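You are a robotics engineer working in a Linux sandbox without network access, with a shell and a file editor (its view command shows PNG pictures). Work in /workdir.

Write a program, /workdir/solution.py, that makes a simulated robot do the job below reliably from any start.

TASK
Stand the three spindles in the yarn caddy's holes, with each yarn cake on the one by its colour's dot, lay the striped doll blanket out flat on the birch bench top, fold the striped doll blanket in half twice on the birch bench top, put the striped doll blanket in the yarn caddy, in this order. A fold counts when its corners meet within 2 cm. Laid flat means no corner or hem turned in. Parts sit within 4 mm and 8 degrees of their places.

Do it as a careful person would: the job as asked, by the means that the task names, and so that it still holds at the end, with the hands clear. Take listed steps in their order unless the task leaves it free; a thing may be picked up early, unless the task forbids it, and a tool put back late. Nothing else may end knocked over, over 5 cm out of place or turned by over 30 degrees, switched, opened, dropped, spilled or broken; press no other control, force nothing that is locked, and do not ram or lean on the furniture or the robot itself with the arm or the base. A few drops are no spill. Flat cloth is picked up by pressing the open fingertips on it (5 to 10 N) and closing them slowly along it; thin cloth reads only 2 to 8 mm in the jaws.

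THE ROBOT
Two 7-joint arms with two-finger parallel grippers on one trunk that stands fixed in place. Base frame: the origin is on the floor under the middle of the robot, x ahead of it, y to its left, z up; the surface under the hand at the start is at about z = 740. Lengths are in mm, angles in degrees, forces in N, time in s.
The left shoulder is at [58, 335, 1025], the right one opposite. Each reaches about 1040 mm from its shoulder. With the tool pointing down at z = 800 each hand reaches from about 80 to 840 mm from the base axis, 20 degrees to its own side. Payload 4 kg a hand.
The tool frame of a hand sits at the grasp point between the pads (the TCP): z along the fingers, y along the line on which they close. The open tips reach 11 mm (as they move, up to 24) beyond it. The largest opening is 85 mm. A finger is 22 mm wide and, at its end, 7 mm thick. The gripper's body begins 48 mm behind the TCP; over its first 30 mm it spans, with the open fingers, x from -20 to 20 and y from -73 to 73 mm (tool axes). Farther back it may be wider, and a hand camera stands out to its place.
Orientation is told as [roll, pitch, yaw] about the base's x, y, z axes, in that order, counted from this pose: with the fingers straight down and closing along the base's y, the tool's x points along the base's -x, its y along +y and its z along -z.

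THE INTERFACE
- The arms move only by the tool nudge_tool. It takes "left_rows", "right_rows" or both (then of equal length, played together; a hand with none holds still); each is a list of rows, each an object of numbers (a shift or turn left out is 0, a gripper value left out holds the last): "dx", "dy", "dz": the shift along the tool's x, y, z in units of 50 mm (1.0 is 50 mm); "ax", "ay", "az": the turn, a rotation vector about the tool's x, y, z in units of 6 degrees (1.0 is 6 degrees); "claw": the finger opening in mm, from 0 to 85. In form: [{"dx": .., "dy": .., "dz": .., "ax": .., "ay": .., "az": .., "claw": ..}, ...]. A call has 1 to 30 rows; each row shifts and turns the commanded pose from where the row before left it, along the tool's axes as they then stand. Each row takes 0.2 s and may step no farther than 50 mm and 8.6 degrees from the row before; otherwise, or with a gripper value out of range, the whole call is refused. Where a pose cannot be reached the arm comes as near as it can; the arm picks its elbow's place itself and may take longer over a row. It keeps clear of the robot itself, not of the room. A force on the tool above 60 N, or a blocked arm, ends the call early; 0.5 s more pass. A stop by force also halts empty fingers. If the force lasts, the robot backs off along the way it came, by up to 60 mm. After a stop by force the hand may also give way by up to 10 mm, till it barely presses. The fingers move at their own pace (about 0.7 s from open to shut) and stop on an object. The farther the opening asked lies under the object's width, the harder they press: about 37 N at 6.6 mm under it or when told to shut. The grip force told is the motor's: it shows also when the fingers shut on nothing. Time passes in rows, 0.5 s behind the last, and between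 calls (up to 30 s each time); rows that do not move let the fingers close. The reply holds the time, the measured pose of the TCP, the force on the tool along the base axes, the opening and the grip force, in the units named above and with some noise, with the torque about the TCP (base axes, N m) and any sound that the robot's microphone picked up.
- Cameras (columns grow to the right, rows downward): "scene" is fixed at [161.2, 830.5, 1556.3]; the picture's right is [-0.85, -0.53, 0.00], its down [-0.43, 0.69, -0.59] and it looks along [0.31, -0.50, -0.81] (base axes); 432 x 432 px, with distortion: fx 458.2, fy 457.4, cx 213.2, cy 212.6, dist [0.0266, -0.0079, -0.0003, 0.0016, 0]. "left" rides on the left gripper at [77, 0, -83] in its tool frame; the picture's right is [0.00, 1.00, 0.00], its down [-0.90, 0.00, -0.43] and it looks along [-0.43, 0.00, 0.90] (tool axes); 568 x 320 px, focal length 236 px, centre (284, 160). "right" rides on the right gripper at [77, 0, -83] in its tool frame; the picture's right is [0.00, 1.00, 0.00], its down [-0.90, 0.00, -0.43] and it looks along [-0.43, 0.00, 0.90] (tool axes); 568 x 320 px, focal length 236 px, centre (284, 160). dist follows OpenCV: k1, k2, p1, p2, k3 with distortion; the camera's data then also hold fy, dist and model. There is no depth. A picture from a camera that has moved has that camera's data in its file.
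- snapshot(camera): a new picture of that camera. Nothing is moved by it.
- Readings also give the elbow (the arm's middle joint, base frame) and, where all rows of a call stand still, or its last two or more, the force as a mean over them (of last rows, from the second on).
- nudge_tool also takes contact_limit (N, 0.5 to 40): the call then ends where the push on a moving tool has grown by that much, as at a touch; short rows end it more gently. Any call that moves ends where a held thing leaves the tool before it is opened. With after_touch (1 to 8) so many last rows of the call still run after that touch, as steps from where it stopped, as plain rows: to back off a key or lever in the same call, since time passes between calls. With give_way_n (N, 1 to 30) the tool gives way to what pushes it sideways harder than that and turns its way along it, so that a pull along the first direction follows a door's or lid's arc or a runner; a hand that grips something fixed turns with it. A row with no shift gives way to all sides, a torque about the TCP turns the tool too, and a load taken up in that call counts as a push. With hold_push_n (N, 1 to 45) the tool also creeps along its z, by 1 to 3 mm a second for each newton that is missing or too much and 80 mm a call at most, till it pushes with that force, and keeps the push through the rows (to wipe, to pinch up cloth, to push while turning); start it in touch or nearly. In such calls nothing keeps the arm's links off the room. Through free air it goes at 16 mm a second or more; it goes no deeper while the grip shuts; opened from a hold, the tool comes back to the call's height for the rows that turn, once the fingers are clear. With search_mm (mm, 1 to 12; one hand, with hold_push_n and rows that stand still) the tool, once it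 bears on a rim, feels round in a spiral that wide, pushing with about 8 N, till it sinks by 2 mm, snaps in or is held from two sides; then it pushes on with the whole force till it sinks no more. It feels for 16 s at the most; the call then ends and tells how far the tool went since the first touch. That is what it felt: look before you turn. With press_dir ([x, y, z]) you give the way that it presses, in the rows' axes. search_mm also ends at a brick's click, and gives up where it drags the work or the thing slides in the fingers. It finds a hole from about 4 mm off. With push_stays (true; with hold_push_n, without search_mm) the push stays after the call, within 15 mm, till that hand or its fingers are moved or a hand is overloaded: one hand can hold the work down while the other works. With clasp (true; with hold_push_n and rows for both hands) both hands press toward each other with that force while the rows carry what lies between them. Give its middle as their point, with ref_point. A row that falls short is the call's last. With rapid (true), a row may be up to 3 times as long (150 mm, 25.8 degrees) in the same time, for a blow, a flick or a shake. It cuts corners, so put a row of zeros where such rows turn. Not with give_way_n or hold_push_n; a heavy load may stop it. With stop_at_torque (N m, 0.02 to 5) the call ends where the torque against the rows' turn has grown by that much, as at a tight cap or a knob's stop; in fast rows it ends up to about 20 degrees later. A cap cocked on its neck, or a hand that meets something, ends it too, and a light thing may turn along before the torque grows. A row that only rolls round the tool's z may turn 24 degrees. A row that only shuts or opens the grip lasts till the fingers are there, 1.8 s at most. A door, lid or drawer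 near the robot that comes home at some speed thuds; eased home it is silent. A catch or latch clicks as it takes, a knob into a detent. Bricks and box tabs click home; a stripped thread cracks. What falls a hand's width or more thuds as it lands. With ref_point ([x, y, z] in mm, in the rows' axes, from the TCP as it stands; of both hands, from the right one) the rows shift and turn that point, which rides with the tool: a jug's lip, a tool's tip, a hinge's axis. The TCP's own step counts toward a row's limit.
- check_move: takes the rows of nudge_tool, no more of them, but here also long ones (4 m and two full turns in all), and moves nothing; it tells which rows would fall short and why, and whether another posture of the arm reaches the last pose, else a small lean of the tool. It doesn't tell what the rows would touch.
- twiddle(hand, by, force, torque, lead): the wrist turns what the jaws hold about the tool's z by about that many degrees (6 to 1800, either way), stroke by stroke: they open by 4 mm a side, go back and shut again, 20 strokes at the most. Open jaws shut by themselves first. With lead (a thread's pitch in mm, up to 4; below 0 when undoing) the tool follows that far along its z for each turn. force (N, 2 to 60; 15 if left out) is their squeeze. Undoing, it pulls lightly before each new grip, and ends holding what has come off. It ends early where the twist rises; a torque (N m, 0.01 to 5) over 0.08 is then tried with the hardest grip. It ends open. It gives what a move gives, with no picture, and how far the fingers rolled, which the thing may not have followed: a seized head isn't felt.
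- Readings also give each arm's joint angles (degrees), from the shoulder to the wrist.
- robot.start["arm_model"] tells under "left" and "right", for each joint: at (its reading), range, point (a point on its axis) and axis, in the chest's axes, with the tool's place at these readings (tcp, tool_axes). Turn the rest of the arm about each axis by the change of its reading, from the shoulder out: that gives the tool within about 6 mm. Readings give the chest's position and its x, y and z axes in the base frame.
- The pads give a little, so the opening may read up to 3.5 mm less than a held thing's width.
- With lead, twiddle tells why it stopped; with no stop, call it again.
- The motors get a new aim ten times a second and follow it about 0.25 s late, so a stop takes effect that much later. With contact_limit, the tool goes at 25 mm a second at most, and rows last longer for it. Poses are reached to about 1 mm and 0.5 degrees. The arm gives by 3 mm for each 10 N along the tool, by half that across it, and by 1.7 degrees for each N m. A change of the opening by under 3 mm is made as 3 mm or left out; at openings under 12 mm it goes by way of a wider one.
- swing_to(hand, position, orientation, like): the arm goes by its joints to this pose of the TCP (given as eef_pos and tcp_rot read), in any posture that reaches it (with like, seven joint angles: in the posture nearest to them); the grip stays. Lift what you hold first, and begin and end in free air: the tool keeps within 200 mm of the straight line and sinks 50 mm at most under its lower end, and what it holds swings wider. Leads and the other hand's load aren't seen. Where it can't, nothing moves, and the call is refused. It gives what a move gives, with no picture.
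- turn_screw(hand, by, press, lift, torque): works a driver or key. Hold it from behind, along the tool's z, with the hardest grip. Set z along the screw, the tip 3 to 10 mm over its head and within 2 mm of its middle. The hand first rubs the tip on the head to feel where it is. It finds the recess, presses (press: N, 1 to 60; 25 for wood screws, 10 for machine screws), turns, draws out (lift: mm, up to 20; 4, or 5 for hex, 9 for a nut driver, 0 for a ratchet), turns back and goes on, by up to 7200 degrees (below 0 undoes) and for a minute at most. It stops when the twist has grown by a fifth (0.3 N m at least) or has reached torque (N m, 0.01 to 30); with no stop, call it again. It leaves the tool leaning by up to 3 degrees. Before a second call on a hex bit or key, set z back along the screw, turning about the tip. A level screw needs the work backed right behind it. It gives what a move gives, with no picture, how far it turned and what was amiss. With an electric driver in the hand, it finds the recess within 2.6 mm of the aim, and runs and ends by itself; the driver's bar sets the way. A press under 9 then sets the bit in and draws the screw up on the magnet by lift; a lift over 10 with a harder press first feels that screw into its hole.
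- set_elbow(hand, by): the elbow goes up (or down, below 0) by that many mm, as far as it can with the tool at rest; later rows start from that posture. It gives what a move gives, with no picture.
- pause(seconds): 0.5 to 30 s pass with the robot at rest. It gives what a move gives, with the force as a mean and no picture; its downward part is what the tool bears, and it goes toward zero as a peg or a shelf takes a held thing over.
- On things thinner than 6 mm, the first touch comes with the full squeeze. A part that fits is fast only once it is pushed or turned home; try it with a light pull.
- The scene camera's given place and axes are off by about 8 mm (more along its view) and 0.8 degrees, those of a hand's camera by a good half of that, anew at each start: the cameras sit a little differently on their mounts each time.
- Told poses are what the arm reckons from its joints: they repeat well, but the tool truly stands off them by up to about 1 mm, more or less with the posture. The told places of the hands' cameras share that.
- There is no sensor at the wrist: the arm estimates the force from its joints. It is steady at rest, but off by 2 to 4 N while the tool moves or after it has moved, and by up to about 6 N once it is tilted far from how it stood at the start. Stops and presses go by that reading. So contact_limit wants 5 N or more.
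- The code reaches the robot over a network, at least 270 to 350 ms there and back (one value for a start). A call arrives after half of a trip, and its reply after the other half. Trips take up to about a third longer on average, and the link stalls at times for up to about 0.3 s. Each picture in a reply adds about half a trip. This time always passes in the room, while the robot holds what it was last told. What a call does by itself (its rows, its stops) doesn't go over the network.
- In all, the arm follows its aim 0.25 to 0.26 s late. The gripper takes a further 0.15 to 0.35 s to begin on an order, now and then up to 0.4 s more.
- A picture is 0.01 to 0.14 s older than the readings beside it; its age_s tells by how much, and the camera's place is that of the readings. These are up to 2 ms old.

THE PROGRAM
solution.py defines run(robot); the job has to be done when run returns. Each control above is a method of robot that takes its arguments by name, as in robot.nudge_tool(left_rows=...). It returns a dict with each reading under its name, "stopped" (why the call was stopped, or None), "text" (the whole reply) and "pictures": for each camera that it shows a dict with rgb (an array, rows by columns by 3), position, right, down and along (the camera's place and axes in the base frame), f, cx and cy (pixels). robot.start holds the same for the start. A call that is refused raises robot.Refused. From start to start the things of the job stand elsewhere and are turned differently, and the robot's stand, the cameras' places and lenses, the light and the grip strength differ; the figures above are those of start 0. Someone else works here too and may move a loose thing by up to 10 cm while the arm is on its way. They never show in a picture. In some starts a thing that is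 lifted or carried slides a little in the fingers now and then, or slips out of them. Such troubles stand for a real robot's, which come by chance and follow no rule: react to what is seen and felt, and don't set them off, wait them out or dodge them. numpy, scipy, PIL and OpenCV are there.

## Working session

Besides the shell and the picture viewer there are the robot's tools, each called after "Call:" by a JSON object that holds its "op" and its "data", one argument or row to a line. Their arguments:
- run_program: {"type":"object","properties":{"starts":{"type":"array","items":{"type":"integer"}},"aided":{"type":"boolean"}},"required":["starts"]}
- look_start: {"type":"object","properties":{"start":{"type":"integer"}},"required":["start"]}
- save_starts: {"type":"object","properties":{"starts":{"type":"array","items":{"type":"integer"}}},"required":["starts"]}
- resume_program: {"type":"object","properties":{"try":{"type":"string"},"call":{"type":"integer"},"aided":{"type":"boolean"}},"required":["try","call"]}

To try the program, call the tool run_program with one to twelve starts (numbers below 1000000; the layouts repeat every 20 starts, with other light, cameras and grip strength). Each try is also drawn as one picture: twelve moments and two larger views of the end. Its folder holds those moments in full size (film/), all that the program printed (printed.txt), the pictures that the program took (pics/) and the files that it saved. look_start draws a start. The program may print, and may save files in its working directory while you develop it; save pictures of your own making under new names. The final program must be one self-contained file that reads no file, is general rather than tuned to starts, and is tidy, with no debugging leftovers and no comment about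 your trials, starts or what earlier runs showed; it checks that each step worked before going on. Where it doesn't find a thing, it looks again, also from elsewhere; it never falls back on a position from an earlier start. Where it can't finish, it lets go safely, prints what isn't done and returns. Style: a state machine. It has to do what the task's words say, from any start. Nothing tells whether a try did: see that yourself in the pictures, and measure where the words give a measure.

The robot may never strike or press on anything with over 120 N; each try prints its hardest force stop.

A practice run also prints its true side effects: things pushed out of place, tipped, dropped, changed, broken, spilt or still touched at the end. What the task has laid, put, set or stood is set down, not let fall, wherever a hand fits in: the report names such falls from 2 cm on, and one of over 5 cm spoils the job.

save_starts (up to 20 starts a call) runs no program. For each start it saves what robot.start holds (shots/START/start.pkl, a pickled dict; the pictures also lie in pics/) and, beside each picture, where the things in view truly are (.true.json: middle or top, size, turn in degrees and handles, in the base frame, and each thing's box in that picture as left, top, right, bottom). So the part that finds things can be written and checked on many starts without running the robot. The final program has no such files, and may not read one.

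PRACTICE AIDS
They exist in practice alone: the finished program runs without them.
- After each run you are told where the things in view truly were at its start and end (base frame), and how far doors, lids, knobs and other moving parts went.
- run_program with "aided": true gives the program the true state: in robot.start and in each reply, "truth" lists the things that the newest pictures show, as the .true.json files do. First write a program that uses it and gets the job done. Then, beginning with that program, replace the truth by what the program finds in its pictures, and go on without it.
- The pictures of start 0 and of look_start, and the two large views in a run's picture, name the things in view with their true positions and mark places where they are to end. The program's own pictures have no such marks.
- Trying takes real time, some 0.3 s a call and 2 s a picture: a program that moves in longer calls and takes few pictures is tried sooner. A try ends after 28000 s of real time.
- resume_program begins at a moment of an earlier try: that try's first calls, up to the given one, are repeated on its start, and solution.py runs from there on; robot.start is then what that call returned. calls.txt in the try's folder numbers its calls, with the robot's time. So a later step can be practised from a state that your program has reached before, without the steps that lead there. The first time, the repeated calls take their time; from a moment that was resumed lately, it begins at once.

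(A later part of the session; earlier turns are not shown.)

```bash
cd /workdir; wc -l src/*.py; cat src/f_blanket.py
```

```text
  366 src/a_core.py
  271 src/b_view.py
  142 src/c_parts.py
  348 src/d_caddy.py
  156 src/e_cloth.py
  355 src/f_blanket.py
   37 src/g_job.py
   47 src/z_dev.py
 1722 total
# ---------------------------------------------------------------- spreading, folding and stowing the blanket

FAR_HEM = 665.0            # both hands reach the whole blanket when its far hem lies here
BLANKET_SEARCH = ((450, 80), (450, -150), (480, 300), (650, 100), (450, 550))
FOLD_SHIFT = 8.0           # the inner layer needs less cloth round the second crease, so it is laid aside by this
SECOND_NIP = 0.42          # the second fold takes its edge at this share of the way from the hems to the crease
PACKET_WIDTH, PACKET_THICKNESS, NIP_FROM_CORNER = 142.0, 12.0, 64.0
STOW_OPENING, LEAVE_OPENING = 40.0, 50.0
CARRY_HEIGHT = 1010.0
GRAZING = (18, 14, 11, 8, 5.5, 3, 0)  # heights at which to try for the top layer alone
# By the layers to be taken: the bite, the opening to begin with, the height aimed at with the outer fingertip,
# how much higher the inner one stands, and the hand's greatest lean.
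NIPS = {1: (34, 42, 1, 0, 0), 2: (34, 42, -2.5, 5, 12), 4: (46, 56, -4, 16, 28)}
# Ways of the fingertips as (distance, height over the ground), the distance counted from where the edge is to end.
LAY_WAY = ((280, 235), (350, 345), (346, 326), (310, 290), (262, 210), (180, 115), (87, 37), (27, 21))
# In a fold the fingers may also trail by an angle, so that an inner layer does not hang in a loop ahead.
FIRST_FOLD_WAY = ((297, 53, 0), (247, 105, 0), (172, 128, 0), (108, 108, 0), (69, 63, 0), (51, 38, 0), (44, 24, 0))
SECOND_FOLD_WAY = ((235, 46, 0), (196, 86, 8), (141, 106, 15), (87, 91, 17), (49, 56, 11), (34, 26, 0))
# Ways of the inner fingertip with the folded blanket: inward from its hems, height, and aside toward its corners.
# It is drawn away from those at the end, so that the floor straightens the lowest one.
LIFT_WAY = ((51, 45, 0), (86, 105, 0), (155, 180, 0))
STOW_WAY = ((124, 165, 22), (100, 119, 22), (40, 45, 22), (8, 24, 22), (18, 6, 17), (38, 4, 0))
LEAVE_WAY = ((5, 29, 0), (5, 110, 0))


class Nip:
    """How a hand takes an edge of cloth: one fingertip pins it, a bite inside the edge, and the other sweeps it up.

    The side is 1 where the hand's camera is to the left of the outward direction, else -1.  On thick cloth the
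    hand leans outward, so that the outer fingertip still reaches the ground.
    """

    def __init__(self, hand, edge, outward, side, layers=1, tilt=0.0, ground=BENCH):
        self.hand, self.edge, self.outward, self.side = hand, np.array(edge, float), unit(outward), side
        self.tilt, self.ground = tilt, ground
        self.heading = bearing(outward) + 90 * side
        self.bite, self.widest, self.press, self.thickness, self.most_lean = NIPS[layers]

    def pose(self, inward, height, opening=5.0):
        """The pose with the inner fingertip so far inside the edge, and the outer one so high over the ground."""
        lean = min(math.asin(min(1, self.thickness / (opening + 6.5))), math.radians(self.most_lean))
        place = at(self.edge - inward * self.outward, self.ground + height + (opening + 6.5) * math.sin(lean))
        inner_tip = np.array([0, -self.side * opening / 2, tip_reach(opening)])
        return holding(inner_tip, place, self.heading, self.tilt, self.side * math.degrees(lean))

    def ready(self, height):
        return self.pose(self.bite, height, self.widest)

    def carrying(self, tips, heading, trail=0.0):
        """The pose with the shut fingertips at a place, and swung outward by an angle."""
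        return holding(tip_reach(0) * UP, tips, heading, self.tilt, -self.side * trail)

    def along(self, way):
        return [shifted(self.pose(inward, height, PACKET_THICKNESS), at(aside * left_of(self.outward), 0))
                for inward, height, aside in way]

    def closing(self, height):
        return [np.r_[self.pose(self.bite, self.press + height, opening), opening if opening > 8 else 0]
                for opening in np.r_[np.arange(self.widest - 4, 11, -4), 6]]


class BlanketWork:
    """The states that spread the blanket, fold it twice and lay it in the caddy's tray."""

    def __init__(self, body, eyes, caddy_work):
        self.body, self.eyes, self.caddy_work = body, eyes, caddy_work
        self.shape, self.stowed = CRUMPLED, False
        self.place = np.array(BLANKET_SEARCH[0], float)
        self.stripes = self.corners = None
        self.spreads = self.hem_spreads = self.setbacks = 0
        self.way_down = {}

    def undone(self):
        return [step for step, done in (('lay the blanket out flat', self.shape >= FLAT),
                                        ('fold it in half twice', self.shape == QUARTERED),
                                        ('put it in the caddy', self.stowed)) if not done]

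    def start(self):
        return self.survey

    def look(self, place, distance=500):
        self.body.park('right')
        target = at(place - [distance / 14, 0], BENCH)
        view = self.eyes.look_at('left', target, distance, -bearing(place - self.body.chain['left'].base))
        return Stripes(view, place, BENCH + 6, self.caddy_work.caddy.top_gear())

    def survey(self):
        """Find the blanket, see how it lies and choose what comes next."""
        for place in (self.place, *np.array(BLANKET_SEARCH, float)):
            stripes = self.look(place)
            if stripes.found:
                break
        else:
            raise Setback('the blanket does not show')
        if not stripes.whole or norm(stripes.centre() - place) > 70:
            stripes = self.look(stripes.centre(), 540)
        if not stripes.found:
            raise Setback('the blanket does not show')
        self.stripes, self.place = stripes, stripes.centre()
        log('survey', self.place, stripes.whole, [len(hem) for hem in stripes.hems()]); corners()  #DBG
        caddy = self.caddy_work.caddy
        if caddy.beyond(stripes.points).min() < 0:
            self.stowed = (self.shape == QUARTERED and caddy.in_tray(stripes.points).mean() > 0.995
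                           and stripes.corners(STOWED, TRAY_FLOOR) is not None)
            log('STOWED', self.stowed, caddy.in_tray(stripes.points).mean(), caddy.own(stripes.points).min(0), caddy.own(stripes.points).max(0))  #DBG
            if self.stowed:
                return None
            self.shape = CRUMPLED
            return self.spread
        for shape in range(min(self.shape + 1, QUARTERED), CRUMPLED, -1):
            self.corners = stripes.corners(shape)
            if self.corners is not None:
                log('SHAPE', shape, self.corners.reshape(4, 2).round().astype(int).tolist())  #DBG
                self.shape, self.hem_spreads = shape, 0
                return {FLAT: self.fold_once, HALVED: self.fold_twice, QUARTERED: self.stow}[shape]
        self.shape = CRUMPLED
        return self.spread

    # ---- holding cloth

    def can_carry(self, nips, ways):
        """Whether the hands can take the cloth by these nips and go on along these ways."""
        points = self.caddy_work.obstacles()
        stops = {nip.hand: [nip.ready(100), nip.ready(0), nip.pose(nip.bite, 0), *ways[nip.hand]] for nip in nips}
        stops = {hand: stops.get(hand, [self.body.parked(hand)] * len(stops[nips[0].hand])) for hand in HANDS}
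        return all(hand_clearance(nip.ready(0), nip.widest, points) > 3 for nip in nips) and self.body.can_follow(stops)

    def reach_over(self, nips):
        """Bring hands over their nips.  The one nearer to the robot goes first, since it lies under the other's arm."""
        body, nips = self.body, sorted(nips, key=lambda nip: nip.edge[0] + 60 * (nip.hand == 'right'))
        if nips[0].hand == 'right':
            body.park('left')
        for nip in nips:
            body.travel(nip.hand, nip.ready(100), opening=nip.widest)
            body.raise_elbow(nip.hand, 8)
        if self.shape > CRUMPLED and self.stripes.has_moved(self.eyes.look('left')):
            raise Setback('the blanket has been moved')

    def pinch(self, nips, heights=(0,)):
        """Take edges of the cloth, at the first of some heights where the fingers catch it."""
        body = self.body
        self.reach_over(nips)
        body.go_both({nip.hand: [nip.ready(25 + 2 * heights[0])] for nip in nips})
        for height in heights:
            if body.move({nip.hand: [nip.ready(nip.press + height)] for nip in nips}, pace=5,
                         contact_limit=10 if height else 22):
                for nip in nips:
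                    nip.ground += max(0, body.aim[nip.hand][2] - nip.ready(2 + height)[2])
            self.way_down.update({nip.hand: [body.aim[nip.hand]] for nip in nips})
            body.go_both({nip.hand: nip.closing(height) for nip in nips})
            body.grip(0, *(nip.hand for nip in nips))
            log('   pinch', height, [(nip.hand, body.opening(nip.hand)) for nip in nips])  #DBG
            nips = [nip for nip in nips if body.opening(nip.hand) < 2.2]
            if not nips:
                return
            body.grip(nips[0].widest, *(nip.hand for nip in nips))
        raise Setback('the fingers have missed the cloth')

    def release(self, opening, aside):
        """Open the hands, shift them aside while they do, and lift them."""
        body, hands = self.body, list(self.way_down)
        self.way_down = {}
        body.move({hand: [np.r_[shifted(body.aim[hand], at(aside * share, 0)), opening * share]
                          for share in (0.25, 0.5, 0.75, 1, 1, 1)] for hand in hands})
        body.move({hand: [shifted(body.aim[hand], 80 * UP)] for hand in hands})

    def let_go(self):
        """Put down what the hands still hold, and take them away, the farther one first."""
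        body = self.body
        self.setbacks += 1
        if self.way_down:
            if body.move(self.way_down, pace=25):
                body.move({hand: [at_height(body.aim[hand], BENCH + 60)] for hand in self.way_down}, contact_limit=8)
            self.release(50, np.zeros(2))
        for hand in sorted(HANDS, key=lambda hand: -body.aim[hand][0]):
            with contextlib.suppress(Setback):
                body.park(hand)
        return self.survey

    # ---- spreading

    def lane(self):
        """How far to the left the flat blanket keeps best clear of the other things."""
        points = np.vstack([self.stripes.clutter(), self.caddy_work.caddy.solid()[:, :2]])
        beside = points[abs(points[:, 0] - FAR_HEM + BLANKET_LENGTH / 2) < BLANKET_LENGTH / 2 + 45, 1]
        lanes = np.arange(-80, 181, 5.0)
        room = np.min(abs(beside - lanes[:, None]) - BLANKET_WIDTH / 2, axis=1, initial=45)
        lane = lanes[np.argmax(room - 0.1 * abs(lanes - 60))]
        log('   lane', lane, room.max())  #DBG
        return lane

    def hem_holds(self):
        """Ways to take a hem, or else some stripe, with both hands: the nips, their span, and whether it turns over."""
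        floor_at = self.caddy_work.caddy.floor_at
        for hem in itertools.chain(self.stripes.hems(), self.stripes.bands()):
            inset = int(np.clip((len(hem) - 140) / 2, 20, 37))
            order = HANDS if hem[0, 1] > hem[-1, 1] else HANDS[::-1]
            for sides, hands in itertools.product(((-1, 1), (1, 1), (-1, -1), (1, -1)), (order, order[::-1])):
                nips = [Nip(hand, hem[index], -left_of(hem[index + 16] - hem[index - 16]), side, tilt=lean * side,
                            ground=floor_at(hem[index]))
                        for hand, index, side, lean in zip(hands, (inset, len(hem) - 1 - inset), sides, (6, -6))]
                yield nips, len(hem) - 1 - 2 * inset, hands[0] == 'left'

    def tip_holds(self):
        """Ways to take the blanket by one tip and turn it over, to bring a hidden hem to light."""
        for tip, outward in self.stripes.tips(self.place + 25 * toward(137 * self.spreads)):
            for hand, side in itertools.product(HANDS, (1, -1)):
                yield [Nip(hand, tip, outward, side, ground=self.caddy_work.caddy.floor_at(tip))], 0, True

    @staticmethod
    def ways_to_spread(nips, span, over, end, course):
        """The hands' ways up from their nips, together round to a course, and along it to where the edge is to end."""
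        middles = [at(end - back * toward(course), BENCH + height * (1 if span else 1.1)) for back, height in LAY_WAY]
        starts = [nip.pose(nip.bite, 90)[:3] for nip in nips]
        middle, ways = np.mean(starts, 0), {}
        for nip, start in zip(nips, starts):
            spoke, aside = start - middle, course + (90 if nip.hand == 'left' else -90)
            heading = course + 180 * over + 90 * nip.side
            swing = wrap(aside - bearing(spoke)) if span else 0
            turn = swing + wrap(heading - nip.heading - swing)
            ways[nip.hand] = []
            for share in (0, 0.25, 0.5, 0.75):
                out = (norm(spoke) + share * (span / 2 - norm(spoke))) * toward(bearing(spoke) + share * swing)
                ways[nip.hand].append(pose(middle + share * (middles[0] - middle) + at(out, 0),
                                           nip.heading + share * turn, nip.tilt))
            ways[nip.hand] += [nip.carrying(place + at(span / 2 * toward(aside), 0), heading) for place in middles]
        return ways

    def plans_to_spread(self):
        """By a hem the blanket is drawn away from the robot; by a tip to the left, which lays its hems within reach."""
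        lane = self.lane()
        for nips, span, over in itertools.chain(self.hem_holds() if self.hem_spreads < 5 else (), self.tip_holds()):
            end, course = (np.array([FAR_HEM, lane]), 0) if span else (np.array([440, lane + 160]), 90)
            ways = self.ways_to_spread(nips, span, over, end, course)
            if self.can_carry(nips, ways):
                yield nips, span, ways, end, course

    def spread(self):
        """Lift the blanket till it hangs free and draw it out over the bench; after setbacks, by another hold."""
        self.shape = CRUMPLED
        plan = next(itertools.islice(self.plans_to_spread(), self.setbacks // 2 % 4, None), None)
        if plan is None:
            raise Setback('the blanket is out of reach')
        nips, span, ways, end, course = plan
        log('   hold', [(nip.hand, nip.edge, round(nip.heading)) for nip in nips], span)  #DBG
        layered = self.spreads > 0 and self.stripes.cloth.sum() < 0.7 * BLANKET_LENGTH * BLANKET_WIDTH
        self.spreads += 1
        self.hem_spreads = self.hem_spreads + 1 if span else 0
        self.pinch(nips, GRAZING if layered else (0,))
        self.way_down = {hand: way[-4:] for hand, way in ways.items()}
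        self.body.go_both({hand: way[:-6] for hand, way in ways.items()}, pace=25)
        self.body.go_both({hand: way[-6:] for hand, way in ways.items()}, pace=25)
        self.release(56, 30 * toward(course))
        self.place, self.setbacks = end - BLANKET_LENGTH / 2 * toward(course), 0
        return self.survey

    # ---- folding

    def fold(self, nips, ends, way, flick):
        """Carry edges over to where they are to end.  Returns False where that is out of reach."""
        for share in (1, 0.5, 0):
            ways = {nip.hand: [nip.carrying(at(end + back * unit(nip.edge - end), BENCH + height), nip.heading, share * trail)
                               for back, height, trail in way] for nip, end in zip(nips, ends)}
            if self.can_carry(nips, ways):
                break
        else:
            return False
        log('   trail', share)  #DBG
        self.pinch(nips)
        self.way_down = {nip.hand: [ways[nip.hand][2], ways[nip.hand][0], nip.pose(27, 21)] for nip in nips}
        self.body.go_both(ways, pace=25)
        self.release(60, flick * unit(ends[0] - nips[0].edge))
        return True

    def fold_once(self):
        """Lay the far hem on the near one."""
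        near, far = (pair[np.argsort(-pair[:, 1])] for pair in self.corners[np.argsort(self.corners[..., 0].sum(1))])
        leftward = unit(far[0] - far[1])
        insets = np.array([-14 * leftward, 14 * leftward])
        nips = [Nip(hand, edge, -left_of(leftward), 1) for hand, edge in zip(HANDS, far + insets)]
        if leftward[1] < 0.8 or not self.fold(nips, near + insets - FOLD_SHIFT * leftward, FIRST_FOLD_WAY, 25):
            return self.spread
        self.place = (3 * near + far).mean(0) / 4
        return self.survey

    def fold_twice(self):
        """Seen from the hems, lay the left half on the right one."""
        inward = unit(self.corners[1].sum(0) - self.corners[0].sum(0))
        right, left = np.argsort(self.corners.sum(0) @ left_of(inward))
        leftward = unit(self.corners[1, left] - self.corners[1, right])
        nip = Nip('left', [1 - SECOND_NIP, SECOND_NIP] @ self.corners[:, left] - FOLD_SHIFT / 2 * leftward, leftward, -1, 2)
        end = nip.edge - (BLANKET_WIDTH - FOLD_SHIFT / 2) * leftward + 3 * inward
        if not self.fold([nip], [end], SECOND_FOLD_WAY, 0):
            return self.spread
        self.place = nip.edge - 0.75 * BLANKET_WIDTH * leftward
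        return self.survey

    # ---- stowing

    @staticmethod
    def packet_nip(corner, inward, tilt, ground):
        """The nip on the hems of the folded blanket, given the corner where they all meet."""
        return Nip('left', corner + NIP_FROM_CORNER * left_of(inward), -inward, 1, 4, tilt, ground)

    def ways_to_stow(self, take):
        """Nips at which the blanket can be set down in the tray, each with its worth."""
        chain, caddy, points = self.body.chain['left'], self.caddy_work.caddy, self.caddy_work.obstacles()
        lift = take.along(LIFT_WAY)
        if not self.can_carry([take], {'left': lift}):
            return
        worth = min(chain.ease(take.pose(take.bite, 0)), 14) - abs(take.tilt) / 2
        for quarter, before, aside, tip in itertools.product(range(4), (66, 58), (6, -12, 24), (0, 5, 10)):
            inward = toward(caddy.angle + 90 * quarter)
            corner = caddy.point(0, TRAY_MIDDLE) - before * inward + (aside - PACKET_WIDTH / 2) * left_of(inward)
            put = self.packet_nip(corner, inward, take.tilt + tip, TRAY_FLOOR)
            way = put.along(STOW_WAY)
            room = min(*(hand_clearance(stop, PACKET_THICKNESS, points) for stop in way[3:5]),
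                       hand_clearance(way[-1], STOW_OPENING, points),
                       *(hand_clearance(stop, LEAVE_OPENING, points) for stop in put.along(LEAVE_WAY)))
            ease = min(map(chain.ease, (at_height(way[0], CARRY_HEIGHT), way[0], way[3], way[-1]))) if room > 2 else 0
            if ease > 4:
                turn = abs(wrap(chain.twist(way[0])) - wrap(chain.twist(lift[-1])))
                log('      way', take.tilt, tip, quarter, before, aside, 'worth %.0f ease %.0f room %.0f turn %.0f' % (worth, ease, room, turn))  #DBG
                yield worth + min(ease, 15) + min(room, 5) - turn / 20 + (before - abs(aside - 6)) / 4 - 0.7 * tip, put

    def stow(self):
        """Take the folded blanket by its hems and lay it in the tray."""
        body = self.body
        self.caddy_work.locate()
        inward = unit(self.corners[1].sum(0) - self.corners[0].sum(0))
        corner = min(self.corners[0], key=lambda corner: corner @ left_of(inward))
        takes = [self.packet_nip(corner, inward, tilt, BENCH) for tilt in (0, -4, -8, -12)]
        plans = [(worth, take, put) for take in takes for worth, put in self.ways_to_stow(take)]
        if not plans:
            return self.spread
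        worth, take, put = max(plans, key=lambda plan: plan[0])
        log('   stow plan %.0f' % worth, take.tilt, put.tilt, round(wrap(bearing(-put.outward) - self.caddy_work.caddy.angle)), self.caddy_work.caddy.own(put.edge))  #DBG
        self.pinch([take])
        corners('pinched')  #DBG
        self.way_down = {'left': take.along(STOW_WAY)}
        body.go('left', *take.along(LIFT_WAY), pace=25)
        way = put.along(STOW_WAY)
        body.travel('left', way[0], CARRY_HEIGHT, pace=25)
        self.eyes.look('left'); corners('carried')  #DBG
        if body.opening('left') < PACKET_THICKNESS - 4:
            raise Setback('the blanket has slipped')
        self.way_down = {'left': way[1:]}
        self.place = self.caddy_work.caddy.point(0, TRAY_MIDDLE)
        body.go('left', *way[1:], pace=25)
        self.way_down = {}
        body.grip(STOW_OPENING, 'left')
        body.go('left', *[np.r_[stop, LEAVE_OPENING] for stop in put.along(LEAVE_WAY)], pace=25)
        return self.survey
```

```bash
cd /workdir; cat src/r11.py; cat dev/q.sh; cat dev/ed.py; cat src/g_job.py; cat dev/final.sh; cat dev/mk.sh
```

```text
#!/bin/bash
mkdir -p /workdir/tmp/q; rm -f /workdir/tmp/q/*; k=0; for v in "$@"; do echo "$v" > /workdir/tmp/q/$(printf %02d $k); k=$((k+1)); done; chmod -R a+rwx /workdir/tmp/q
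def sub(f,a,b,n=1):
    f={'A':'src/a_core.py','B':'src/b_view.py','C':'src/c_parts.py','D':'src/d_caddy.py','E':'src/e_cloth.py','F':'src/f_blanket.py','G':'src/g_job.py'}.get(f,f)
    s=open(f).read(); assert s.count(a)>=1,(f,a); open(f,'w').write(s.replace(a,b) if n==0 else s.replace(a,b,n))
def cut(f,a,b,new):
    f={'A':'src/a_core.py','B':'src/b_view.py','C':'src/c_parts.py','D':'src/d_caddy.py','E':'src/e_cloth.py','F':'src/f_blanket.py','G':'src/g_job.py'}.get(f,f)
    s=open(f).read(); i=s.index(a); j=s.index(b,i) if b else len(s); open(f,'w').write(s[:i]+new+s[j:])
# ---------------------------------------------------------------- the job

MOST_STATES = 120


def carry_out(work):
    """The state machine: each state returns the next, or None once the work is done.  Returns whether it is."""
    state = work.start
    for _ in range(MOST_STATES):
        log('STATE', getattr(state, 'func', state).__name__)  #DBG
        try:
            state = state()
        except Setback as setback:
            log('SETBACK', setback)  #DBG
            print(f'Setback: {setback}')
            state = work.let_go
        if state is None:
            return True
    with contextlib.suppress(Setback):
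        work.let_go()
    return False


def run(robot):
    body = Body(robot)
    eyes = Eyes(body)
    caddy_work = CaddyWork(body, eyes)
    blanket_work = BlanketWork(body, eyes, caddy_work)
    # The caddy comes once more at the end, to see that its parts are still in place.
    for work in (caddy_work, blanket_work, caddy_work):
        if not carry_out(work):
            break
    for hand in HANDS:
        with contextlib.suppress(Setback):
            body.park(hand)
    undone = caddy_work.undone() + blanket_work.undone()
    print(f'Not done: {"; ".join(undone)}.' if undone else 'The job is done.')
#!/bin/bash
cd /workdir; cat src/[a-w]_*.py | grep -v '#DBG$' > solution.py; python3 -m py_compile solution.py; grep -n 'log(\|corners(' solution.py | grep -v 'np.log\|def corners\|\.corners(' 
cat src/[a-w]_*.py dev/lay.py dev/$1 src/z_dev.py > solution.py; python3 -m py_compile solution.pycat: src/r11.py: No such file or directory
```

```bash
cd /workdir; cat src/e_cloth.py; cat dev/st.py dev/so.py dev/h1.py
```

```text
# ---------------------------------------------------------------- the blanket in pictures

BLANKET_LENGTH, BLANKET_WIDTH, STRIPE = 337.0, 275.0, 37.5
RAGGED = 4.0               # what a wavy outline adds to the size between the corners
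CRUMPLED, FLAT, HALVED, QUARTERED, STOWED = range(5)
# For each shape: the height of its rim, its least and greatest size across and along the stripes, its blue
# stripes, and how far apart the tips of its outline may lie at a corner.
SHAPES = {FLAT: (3.0, (328, 343), (266, 283), 2, 14.0),
          HALVED: (9.0, (159, 176.5), (268, 289), 1, 21.0),
          QUARTERED: (16.0, (159, 176.5), (125, 150), 1, 21.5),
          STOWED: (16.0, (150, 186), (120, 160), 1, 40.0)}


def grown(mask, cells):
    return cv2.distanceTransform((~mask).astype(np.uint8), cv2.DIST_L2, 5) <= cells


def blobs(mask, least):
    """The connected parts of a mask that have some least number of cells, largest first."""
    _, labels, stats, _ = cv2.connectedComponentsWithStats(mask.astype(np.uint8))
    sizes = stats[1:, cv2.CC_STAT_AREA]
    return [labels == index + 1 for index in np.argsort(-sizes) if sizes[index] >= least]


class Stripes:
    """The blanket as a view shows it on a level: its pink and blue stripes, and the cloth that they span.

    Colours within the outline of some other thing, given as points on it, are left out.
    """

    def __init__(self, view, middle, level, other):
        self.view, self.middle, self.level, self.other = view, middle, level, other
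        self.plan = plan = Plan(view, middle, level, 380)
        red, green, blue = np.moveaxis(cv2.GaussianBlur(plan.log, (0, 0), 1), -1, 0)
        allowed = plan.seen.astype(np.uint8)
        outline = view.on_level(view.pixels(other), level)[:, :2] - plan.points[0, 0]
        cv2.fillConvexPoly(allowed, cv2.convexHull(outline[:, ::-1].astype(np.int32)), 0)
        glare = cv2.dilate(plan.rgb, np.ones((5, 5)))
        rosy = red - 2 * green + blue > np.interp(glare[..., 0], [235, 253], [0.42, 0.12])
        bluish = blue - red > np.interp(glare[..., 2], [235, 253], [0.42, 0.2])
        pink, blue = (sum(blobs(mask & (allowed > 0), 120), np.zeros_like(rosy))
                      for mask in (ndimage.binary_closing(rosy & (red > blue - 0.15), iterations=2), bluish & ~rosy))
        parts = blobs(~grown(~grown(pink | blue, 32), 30), 4000)
        self.cloth = next((part for part in parts if (part & pink).sum() > 800), np.zeros_like(pink))
        self.pink, self.blue = pink & self.cloth, blue & self.cloth
        self.found = bool(self.cloth.any())
        self.whole = self.found and bool(plan.seen[grown(self.cloth, 6)].all())
        self.points = plan.points[self.pink | self.blue]

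    def centre(self):
        return (self.points.min(0) + self.points.max(0)) / 2

    def covers(self, mask, points):
        return self.plan.read(mask.astype(np.uint8), points) > 0.5

    def has_moved(self, view):
        """Whether a newer view shows the stripes elsewhere, as far as both views see the same ground."""
        now = Stripes(view, self.middle, self.level, self.other)
        both = self.plan.seen & now.plan.seen
        old, new = ((stripes.pink | stripes.blue) & both for stripes in (self, now))
        strays = (old & ~grown(new, 14)).sum() + (new & ~grown(old, 14)).sum()
        log('   moved?', old.sum(), new.sum(), strays)  #DBG
        return strays > 400 + 0.3 * old.sum()

    def corners(self, shape, ground=BENCH):
        """The corners [end][side], if the blanket lies in this shape.  A folded one has its hems at end 0."""
        height, across_range, along_range, blue_stripes, widest_gap = SHAPES[shape]
        seen = Stripes(self.view, self.middle, ground + height, self.other)
        stripes = blobs(seen.blue, 1500)
        if not seen.whole or len(stripes) != blue_stripes:
            return None
        along = np.linalg.eigh(np.cov(seen.plan.points[stripes[0]].T))[1][:, 1]
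        axes = np.array([left_of(along), along])
        across = seen.points @ axes[0]
        if np.median(seen.plan.points[stripes[0]] @ axes[0]) < (across.min() + across.max()) / 2:
            axes[0] *= -1
        own = seen.points @ axes.T
        corners, gaps = np.zeros((2, 2, 2)), []
        for end, side in itertools.product((0, 1), repeat=2):
            outward = own * [2 * end - 1, 2 * side - 1]
            near = outward[np.linalg.norm(outward - outward[outward.sum(1).argmax()], axis=1) < 42]
            corners[end, side] = np.percentile(near, 99, axis=0) * [2 * end - 1, 2 * side - 1] @ axes
            gaps.append(norm(near[(near @ toward(25)).argmax()] - near[(near @ toward(65)).argmax()]))
        acrosses = np.r_[np.linalg.norm(corners[0] - corners[1], axis=1), np.ptp(own[:, 0]) - RAGGED]
        alongs = np.r_[np.linalg.norm(corners[:, 0] - corners[:, 1], axis=1), np.ptp(own[:, 1]) - RAGGED]
        filled = min(stripe.sum() for stripe in stripes) / (STRIPE * alongs[-1])
        turned_back = (seen.pink & grown(seen.blue, 22)).sum()
        log('   shape', shape, 'across', acrosses, 'along', alongs, 'cut', np.array(gaps), 'filled %.2f' % filled, 'back', turned_back)  #DBG
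        self.rough = corners  #DBG
        fits = all(low <= size <= high for sizes, (low, high) in ((acrosses, across_range), (alongs, along_range))
                   for size in sizes)
        return corners if fits and max(gaps) < widest_gap and filled > 0.7 and turned_back < 100 else None

    def hems(self):
        """Stretches of pink hem with bare ground beside them, best first; the cloth lies to their left."""
        stretches = []
        for stripe in blobs(self.pink, 1200):
            cells = cv2.findContours(stripe.astype(np.uint8), cv2.RETR_EXTERNAL, cv2.CHAIN_APPROX_NONE)[0][0][:, 0]
            line = ndimage.gaussian_filter1d(self.plan.points[cells[:, 1], cells[:, 0]], 3, axis=0, mode='wrap')
            way = np.r_[0, np.cumsum(np.linalg.norm(np.diff(line, axis=0), axis=1))]
            line = np.stack([np.interp(np.arange(way[-1]), way, axis) for axis in line.T], 1)
            ahead, behind = (np.arctan2(*(sign * (np.roll(line, -sign * 14, 0) - line)).T[::-1]) for sign in (1, -1))
            bend = wrap(np.degrees(ahead - behind))
            sharp = (bend > 52) & (bend == ndimage.maximum_filter1d(bend, 21, mode='wrap'))
            inward = np.c_[-np.sin(ahead) - np.sin(behind), np.cos(ahead) + np.cos(behind)] / 2
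            free = ndimage.median_filter(~self.covers(self.cloth, line - 14 * inward), 15, mode='wrap') & ~sharp
            hemlike = self.covers(self.pink, line + 23 * inward) & ~self.covers(self.pink, line + 58 * inward)
            order = np.roll(np.arange(len(line)), -free.argmin())
            for run, in ndimage.find_objects(ndimage.label(free[order])[0]):
                good = np.flatnonzero(hemlike[order[run]])
                if len(good) > 120 and np.ptp(good) > 175:
                    picked = order[run][good[0]:good[-1]]
                    open_behind = self.covers(self.blue, (line + 2.5 * STRIPE * inward)[picked]).mean()
                    stretches.append((len(picked) * (1 + open_behind), line[picked]))
        return [line for _, line in sorted(stretches, key=lambda stretch: -stretch[0])]

    def bands(self):
        """Straight stretches of any stripe, best first, each told like a hem by a line along one of its sides."""
        steps, stretches = np.arange(-240, 241, 3.0), []
        for mask, worth in ((self.pink, 1.0), (self.blue, 0.8)):
            depth = np.minimum(cv2.distanceTransform(mask.astype(np.uint8), cv2.DIST_L2, 5), 15)
            for angle in range(0, 180, 4):
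                grid = self.centre() + steps[:, None, None] * toward(angle) + steps[:, None] * toward(angle + 90)
                inside = self.plan.read(depth, grid)
                total = np.cumsum(inside, 0)
                runs = total - np.maximum.accumulate(total * (inside < 8), 0)
                last, row = np.unravel_index(runs.argmax(), runs.shape)
                first = np.flatnonzero(runs[:last + 1, row] == 0).max(initial=0)
                stretches.append((worth * runs.max(), grid[first, row], grid[last, row]))
        taken = []
        for _, start, end in sorted(stretches, key=lambda stretch: -stretch[0]):
            if norm(end - start) > 155 and all(gap_to_segment((start + end) / 2, *ends) > 25 for ends in taken):
                taken.append((start, end))
                line = start + np.arange(-8, norm(end - start) + 10)[:, None] * unit(end - start)
                side = STRIPE * left_of(unit(end - start))
                left, right = (self.covers(self.cloth, line + way * side).sum()
                               + 2 * self.covers(self.blue, line + 2 * way * side).sum() for way in (1, -1))
                yield line - side / 2 if left > right else line[::-1] + side / 2

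    def tips(self, middle):
        """The pink places that stand out farthest from a point, each with the direction in which it points."""
        pink, cloth = self.plan.points[self.pink], self.plan.points[self.cloth]
        while len(pink):
            tip = pink[np.linalg.norm(pink - middle, axis=1).argmax()]
            yield tip, tip - cloth[np.linalg.norm(cloth - tip, axis=1) < 60].mean(0)
            pink = pink[np.linalg.norm(pink - tip, axis=1) > 70]

    def clutter(self):
        """Points where something lies on the bench, told by its having a warmer hue than the wood."""
        plan = Plan(self.view, self.middle, BENCH, 520, 4)
        warmth = cv2.blur(plan.log[..., 0] - plan.log[..., 2], (3, 3))
        plain = plan.seen & (plan.rgb.max(-1) < 245) & ~self.covers(grown(self.cloth, 8), plan.points)
        odd = plain & (warmth > np.median(warmth[plain]) + 0.3)
        return plan.points[sum(blobs(odd, 60), np.zeros_like(odd))]


import sys,re,json,numpy as np
def C(l): return np.array(json.loads(l[l.index('[['):l.index(']]')+2]),float)
def sp(P):
    D=P[:,None]-P[None]; return '%.0f/%.0f'%(np.linalg.norm(D,axis=2).max(),np.linalg.norm(D[...,:2],axis=2).max())
for d in sys.argv[1:]:
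    L=open(d+'/log.txt').read().split('\n'); last=None; cad=0
    for i,l in enumerate(L):
        if l.startswith('caddy '): cad=float(l.split(']')[1].split()[0])
        if l.startswith('CLOTH  [['): last=C(l)
        if l.startswith('SHAPE 3'): q=C(l); n=(q[2]+q[3]-q[0]-q[1]); n/=np.linalg.norm(n); before=last; o=np.argsort(before[:,2])
        if 'stow plan' in l: a=np.radians(cad+float(l.split('[')[0].split()[-1])); n2=np.array([np.cos(a),np.sin(a)])
        if l.startswith('STOWED'):
            def rel(P,n,g):
                R=np.c_[(P[o,:2]-P[o,:2].mean(0))@np.array([[-n[1],n[0]],n]).T,P[o,2]-g]
                return ' '.join('(%3d %3d %2d)'%tuple(r) for r in R.round())+' '+sp(P)
            print(d[9:],rel(before,n,740),' -> ',rel(last,n2,746),l.split()[1])
import sys,re,json,numpy as np
def C(l): return np.array(json.loads(l[l.index('[['):l.index(']]')+2]),float)
u=lambda a:np.array([np.cos(np.radians(a)),np.sin(np.radians(a))]); lf=lambda v:np.array([-v[1],v[0]])
for d in sys.argv[1:]:
    L=open(d+'/log.txt').read().split('\n'); edge=None
    for i,l in enumerate(L):
        if l.startswith('caddy '): cad=float(l.split(']')[1].split()[0]); org=np.array(l.split('[')[1].split(']')[0].split(),float)
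        if l.startswith('CLOTH  [['): last=C(l)
        if l.startswith('SHAPE 3'): o=np.argsort(last[:,2])
        if 'stow plan' in l:
            q=float(l.split('[')[0].split()[-1]); n=u(cad+q); e=np.array(l.split('[')[1].split(']')[0].split(),float); edge=org+e[0]*u(cad)+e[1]*u(cad+90); c0=edge-64*lf(n)
        if l.startswith('CLOTH carried') and edge is not None: car=C(l)
        if l.startswith('   pinch') : op=l.split()[-1]
        if l.startswith('STOWED') and edge is not None:
            R=lambda P:np.c_[(P[o,:2]-c0)@np.array([lf(n),n]).T,P[o,2]-746].round().astype(int)
            print(d[9:],q,op,'carried',R(car)[[0,3]].tolist(),'after',R(last)[:,:2].tolist()); break
import sys,re,json,numpy as np
def C(l): return np.array(json.loads(l[l.index('[['):l.index(']]')+2]),float)
allr=[]
for d in sys.argv[1:]:
    L=open(d+'/log.txt').read().split('\n'); last=None; state=0; out=[]
    for l in L:
        if l.startswith('CLOTH  [['):
            c=C(l)
            if state==2:
                o=np.argsort(flat[:,0]); n,f=(p[np.argsort(-flat[p,1])] for p in (o[:2],o[2:]))
                lw=flat[f[0],:2]-flat[f[1],:2]; lw/=np.linalg.norm(lw); ax=np.array([[lw[1],-lw[0]],lw])
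                e=(c[f,:2]-c[n,:2])@ax.T; mv=(c[n,:2]-flat[n,:2])@ax.T
                out.append('L%s R%s o%s'%(e[0].round().astype(int),e[1].round().astype(int),op)); allr.append(e.ravel()); state=0
            last=c
        if l.startswith('STATE fold_once'): flat=last; state=1
        if state==1 and l.startswith('   pinch'): state=2; op=re.findall(r', ([\d.]+)\)',l)
    print(d[5:],' | '.join(out[:3]).replace("'",''))
a=np.array(allr); print(np.median(a,0).round(1),a.std(0).round(1))
```

```bash
cd /workdir; cat dev/r11.py; cat dev/r0.py; cat dev/lay.py | head -30; python3 dev/st.py runs/057_* | uniq; python3 dev/so.py runs/057_*; python3 dev/h1.py runs/057_*
```

```text
import re, json
STD = dict(lat=64, grip=(46, 56, -4, 16, 28), lift=((51, 45, 0, 28), (86, 105, 0, 28), (155, 180, 0, 28)),
           way=((124, 165, 22, 28), (100, 119, 22, 28), (40, 45, 22, 28), (8, 24, 22, 28), (18, 6, 17, 28), (38, 4, 0, 28)),
           open=40, leave=((5, 29, 0, 28), (5, 110, 0, 28)), opens=50, watch=False, bench=False, pace=25, carry=25, before=66, angle=0, name='')
def run(robot):
    variant(); K = dict(STD, **V); NIPS[4] = K['grip']
    L = open('/workdir/runs/%s/log.txt' % BASE).read()
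    m = re.findall(r'^caddy \[(.*?)\] (\S+) mount \[(.*?)\] miss \S+ offset \[(.*?)\]', L, re.M)[-1]; f = lambda s: np.array(s.split(), float)
    c = np.array(json.loads(re.findall(r'^SHAPE 3 (.*)', L, re.M)[0]), float).reshape(2, 2, 2)
    t0, t1, q = map(float, re.search(r'stow plan \S+ (\S+) (\S+) (\S+)', L).groups())
    body, eyes, cw, bw = resumed(robot, f(m[0]), float(m[1]), f(m[2]), f(m[3]), CRUMPLED, c.mean((0, 1))); caddy = cw.caddy
    body.chain['left'].wall = float(re.search(r'^wall (\S+)', L, re.M).group(1))
    C0 = np.array(json.loads(re.findall(r'^CLOTH  (\[\[.*\]\])', L[:L.index('SHAPE 3')], re.M)[-1]), float); order = np.argsort(C0[:, 2])
    inward = unit(c[1].sum(0) - c[0].sum(0)); corner = min(c[0], key=lambda corner: corner @ left_of(inward))
    in2 = toward(caddy.angle + q + 180 + 180); corner2 = caddy.point(0, TRAY_MIDDLE) - K['before'] * in2 + (6 - 71) * left_of(in2)
    def rel(tag, corner, inward, ground, C=None):
        if C is None: eyes.look('left'); C = corners(tag)
        if C is None: return
        R = np.c_[(C[order, :2] - corner) @ np.array([left_of(inward), inward]).T, C[order, 2] - ground]
        log('REL', K['name'], 0, tag, R.round().astype(int).tolist(), '%.0f' % np.linalg.norm(R[:, None, :2] - R[None, :, :2], axis=2).max(), body.opening('left'))
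    def nip(corner, inward, tilt, ground): return Nip('left', corner + K['lat'] * left_of(inward), -toward(bearing(inward) + K['angle']), 1, 4, tilt, ground)
    def along(n, way):
        return [holding(np.array([0, -n.side * 6, tip_reach(12)]), at(n.edge - a * n.outward + l * left_of(n.outward), n.ground + h + 8.7), n.heading + (r[0] if r else 0), n.tilt + (r[1] if len(r) > 1 else 0), n.side * lean) for a, h, l, lean, *r in way]
    rel('before', corner, inward, BENCH, C0)
    take, put = nip(corner, inward, t0, BENCH), nip(corner2, in2, t1, TRAY_FLOOR); place = corner2, in2, TRAY_FLOOR
    bw.pinch([take]); log('OPEN', body.opening('left'))
    if K['watch']: rel('pinched', corner, inward, BENCH)
    body.go('left', *along(take, K['lift']), pace=25)
    if K['watch']: rel('lifted', corner, inward, BENCH)
    way = along(put, K['way'])
    body.travel('left', at_height(way[0], 1010) if K['bench'] else way[0], 1010, pace=K['carry'])
    if K['bench']:
        way = along(take, K['way']); put = take; place = corner, inward, BENCH; body.travel('left', way[0], 1010, pace=25)
    if K['watch']:
        rel('carried', *place)
        for k, w in enumerate(way[1:]): body.go('left', w, pace=K['pace']); rel('w%d' % k, *place)
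    else: body.go('left', *way[1:], pace=K['pace'])
    log('HELD', body.opening('left'))
    if K['open']: body.grip(K['open'], 'left')
    if K['watch']: rel('opened', *place)
    body.go('left', *[np.r_[stop, K['opens']] for stop in along(put, K['leave'])], pace=25)
    rel('after', *place)
MOST_STATES = 40
_LAY = np.array([[402.0, 552.0], [523.0, 506.0], [507.0, 618.0], [451.0, 430.0], [543.0, 541.0], [446.0, 404.0], [443.0, 621.0], [497.0, 607.0], [487.0, 428.0], [346.0, 404.0], [477.0, 448.0], [390.0, 425.0], [385.0, 526.0], [484.0, 517.0], [458.0, 474.0], [498.0, 452.0], [479.0, 493.0], [472.0, 537.0], [440.0, 425.0], [440.0, 475.0]])
def layout():
    c = [t for t in PX.start['truth'] if t['name'] == 'yarn caddy' and 'centre' in t][0]['centre']
    return int(np.linalg.norm(_LAY - c[:2], axis=1).argmin())
def corners(tag=''):
    t = truth('striped doll blanket')
    if not t:
        log('CLOTH', tag, 'unseen'); return None
    t = t[0]; C = np.array(t['own_corners'])
    D = np.linalg.norm(C[:, None] - C[None], axis=2); D2 = np.linalg.norm(C[:, None, :2] - C[None, :, :2], axis=2)
    log('CLOTH', tag, C.astype(int).tolist(), 'open', t['lies_open'], 'top', t['top_z'], 'spread %.1f/%.1f' % (D.max(), D2.max()))
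    return C
def variant():
    import os
    for k in range(100):
        try:
            os.rename('/workdir/tmp/q/%02d' % k, '/workdir/tmp/q/done%02d' % k)
        except OSError:
            continue
        text = open('/workdir/tmp/q/done%02d' % k).read(); log('VARIANT', text.strip()); print('VARIANT', text.strip()); exec(text, globals()); return
    print('no variant')
def resumed(robot, origin, angle, mount, offset, shape, place):
    body = Body(robot); eyes = Eyes(body); cw = CaddyWork(body, eyes); bw = BlanketWork(body, eyes, cw)
    cw.caddy = Caddy(origin, angle, ('pink', 'cream', 'blue')); cw.spindle_in = [True] * 3; cw.cake_on = [True] * 3
    eyes.mount['left'] = np.array(mount); eyes.offset = np.array(offset); bw.shape = shape; bw.place = np.array(place, float)
    return body, eyes, cw, bw
def stack(tag):
    C = corners(tag); C = C[np.argsort(C[:, 2])]; log('STACK', tag, (C[1:] - C[0]).astype(int).tolist())
    D = C[:, None] - C[None]; print('STACK', tag, (C[1:] - C[0]).astype(int).tolist(), '%.0f/%.0f' % (np.linalg.norm(D, axis=2).max(), np.linalg.norm(D[..., :2], axis=2).max()))
start402 (  2   1  3) ( -4   0  9) ( -5   1 15) (  7  -1 18) 16/13  ->  (  8   8  3) ( -4  -7  3) ( -7  -4  8) (  3   3 22) 23/20 True
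start406 (  6  -5  3) ( -2  -2 10) ( -9   8 12) (  5  -2 18) 21/19  ->  ( 10   2  3) ( -2  -7  6) (-10   1  8) (  3   4 28) 26/20 True
start407 (  2   1  3) ( -7   2  9) (  0  -3 13) (  4   0 19) 16/11  ->  (  7  10  3) (-12  -4  3) (  0  -5 11) (  5  -1 21) 25/23 True
start409 (  1  -2  3) ( -2  -1  8) ( -4   0 13) (  6   3 19) 17/10  ->  (  5  10  3) ( -4  -5  3) ( -4  -5  8) (  3   0 21) 20/17 True
start410 (  3  -2  3) ( -4  -1  9) ( -1  -1 14) (  3   4 19) 17/8  ->  (  9   3  3) (-12  -3  5) ( -3  -2 13) (  6   2 30) 31/21 True
start411 (  0  -1  3) ( -5   0  9) ( -1   2 14) (  5  -1 18) 16/10  ->  (  6   7  3) (-10   1  3) ( -4   1 10) (  9  -8 23) 29/21 True
start412 (  5  -4  3) (-11   3  7) (  7  -4  8) ( -1   5 20) 20/20  ->  ( 13  12  3) ( -8  -1  3) (  1  -5  3) ( -6  -7 21) 32/27 False
start415 (  3  -2  3) ( -2   1  7) ( -8   1 12) (  7   0 19) 17/14  ->  ( 10   4  3) ( -8   1  4) (-11  -2  8) (  9  -3 25) 27/22 True
start417 (  4  -4  3) ( -3   3  8) ( -5   0 13) (  3   1 18) 16/10  ->  (  8   6  3) ( -9   4  3) ( -6  -2  6) (  8  -8 18) 25/21 True
start418 (  3  -2  3) ( -4   2  8) ( -4  -1 13) (  6   2 18) 16/10  ->  (  9   8  3) ( -7  -1  3) ( -3  -8  5) (  1   0 24) 24/20 True
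start419 (  6  -5  3) ( -1   2  8) ( -8   7 10) (  4  -4 16) 20/19  ->  (  8   9  3) ( -4   3  3) ( -9   0  6) (  5 -12 14) 24/21 True
start402 0.0 14.4)] carried [[5, 83, 170], [3, 94, 207]] after [[26, -20], [14, -35], [10, -32], [21, -25]]
start406 90.0 11.6)] carried [[18, 84, 165], [3, 94, 206]] after [[24, -21], [12, -30], [4, -23], [17, -19]]
start407 90.0 14.4)] carried [[12, 77, 165], [-3, 88, 202]] after [[20, -19], [2, -33], [13, -34], [19, -29]]
start409 0.0 14.7)] carried [[13, 75, 159], [-1, 92, 204]] after [[20, -19], [12, -34], [12, -34], [18, -28]]
start410 0.0 14.4)] carried [[8, 72, 156], [-10, 103, 208]] after [[17, -21], [-3, -27], [6, -27], [15, -22]]
start411 -180.0 13.2)] carried [[-5, 79, 167], [-18, 103, 208]] after [[3, -8], [-13, -14], [-7, -14], [6, -23]]
start412 90.0 11.6)] carried [[26, 108, 141], [-2, 97, 204]] after [[34, 1], [12, -12], [22, -16], [15, -18]]
start415 0.0 11.7)] carried [[12, 77, 166], [-2, 101, 208]] after [[25, -15], [6, -18], [3, -21], [23, -22]]
start417 90.0 12.0)] carried [[6, 81, 166], [-11, 92, 197]] after [[10, -2], [-7, -4], [-3, -10], [10, -16]]
start418 -180.0 14.1)] carried [[5, 80, 166], [-8, 97, 206]] after [[20, -11], [4, -19], [8, -26], [12, -18]]
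start419 -180.0 10.5)] carried [[19, 79, 161], [-3, 88, 204]] after [[17, 7], [5, 1], [0, -2], [14, -14]]
057_start402 L[-3 -7] R[ 1 -4] o[7.2, 6.0]
057_start406 L[ 4 -6] R[ 4 -9] o[5.1, 5.7]
057_start407 L[ -3 -10] R[  2 -10] o[5.5, 5.5]
057_start409 L[-2 -7] R[ 4 -3] o[5.7, 6.7]
057_start410 L[ -8 -10] R[ 5 -7] o[4.4, 4.4]
057_start411 L[ 1 -9] R[ 4 -6] o[5.3, 6.4]
057_start412 L[-5 -9] R[0 2] o[4.3, 4.3]
057_start414 L[-16 -13] R[ 1 -8] o[4.6, 5.3] | L[-20 -17] R[  1 -11] o[6.1, 5.7] | L[-14 -13] R[  5 -11] o[5.3, 5.3]
057_start415 L[ 1 -7] R[ 5 -4] o[6.5, 5.2]
057_start417 L[-2 -8] R[ 9 -8] o[5.1, 4.8]
057_start418 L[-6 -9] R[ 6 -8] o[6.0, 3.9]
057_start419 L[ 8 -4] R[ 8 -6] o[4.3, 5.6]
[-6.7 -9.8  4.1 -8. ] [8.2 4.7 4.2 4.3]
```

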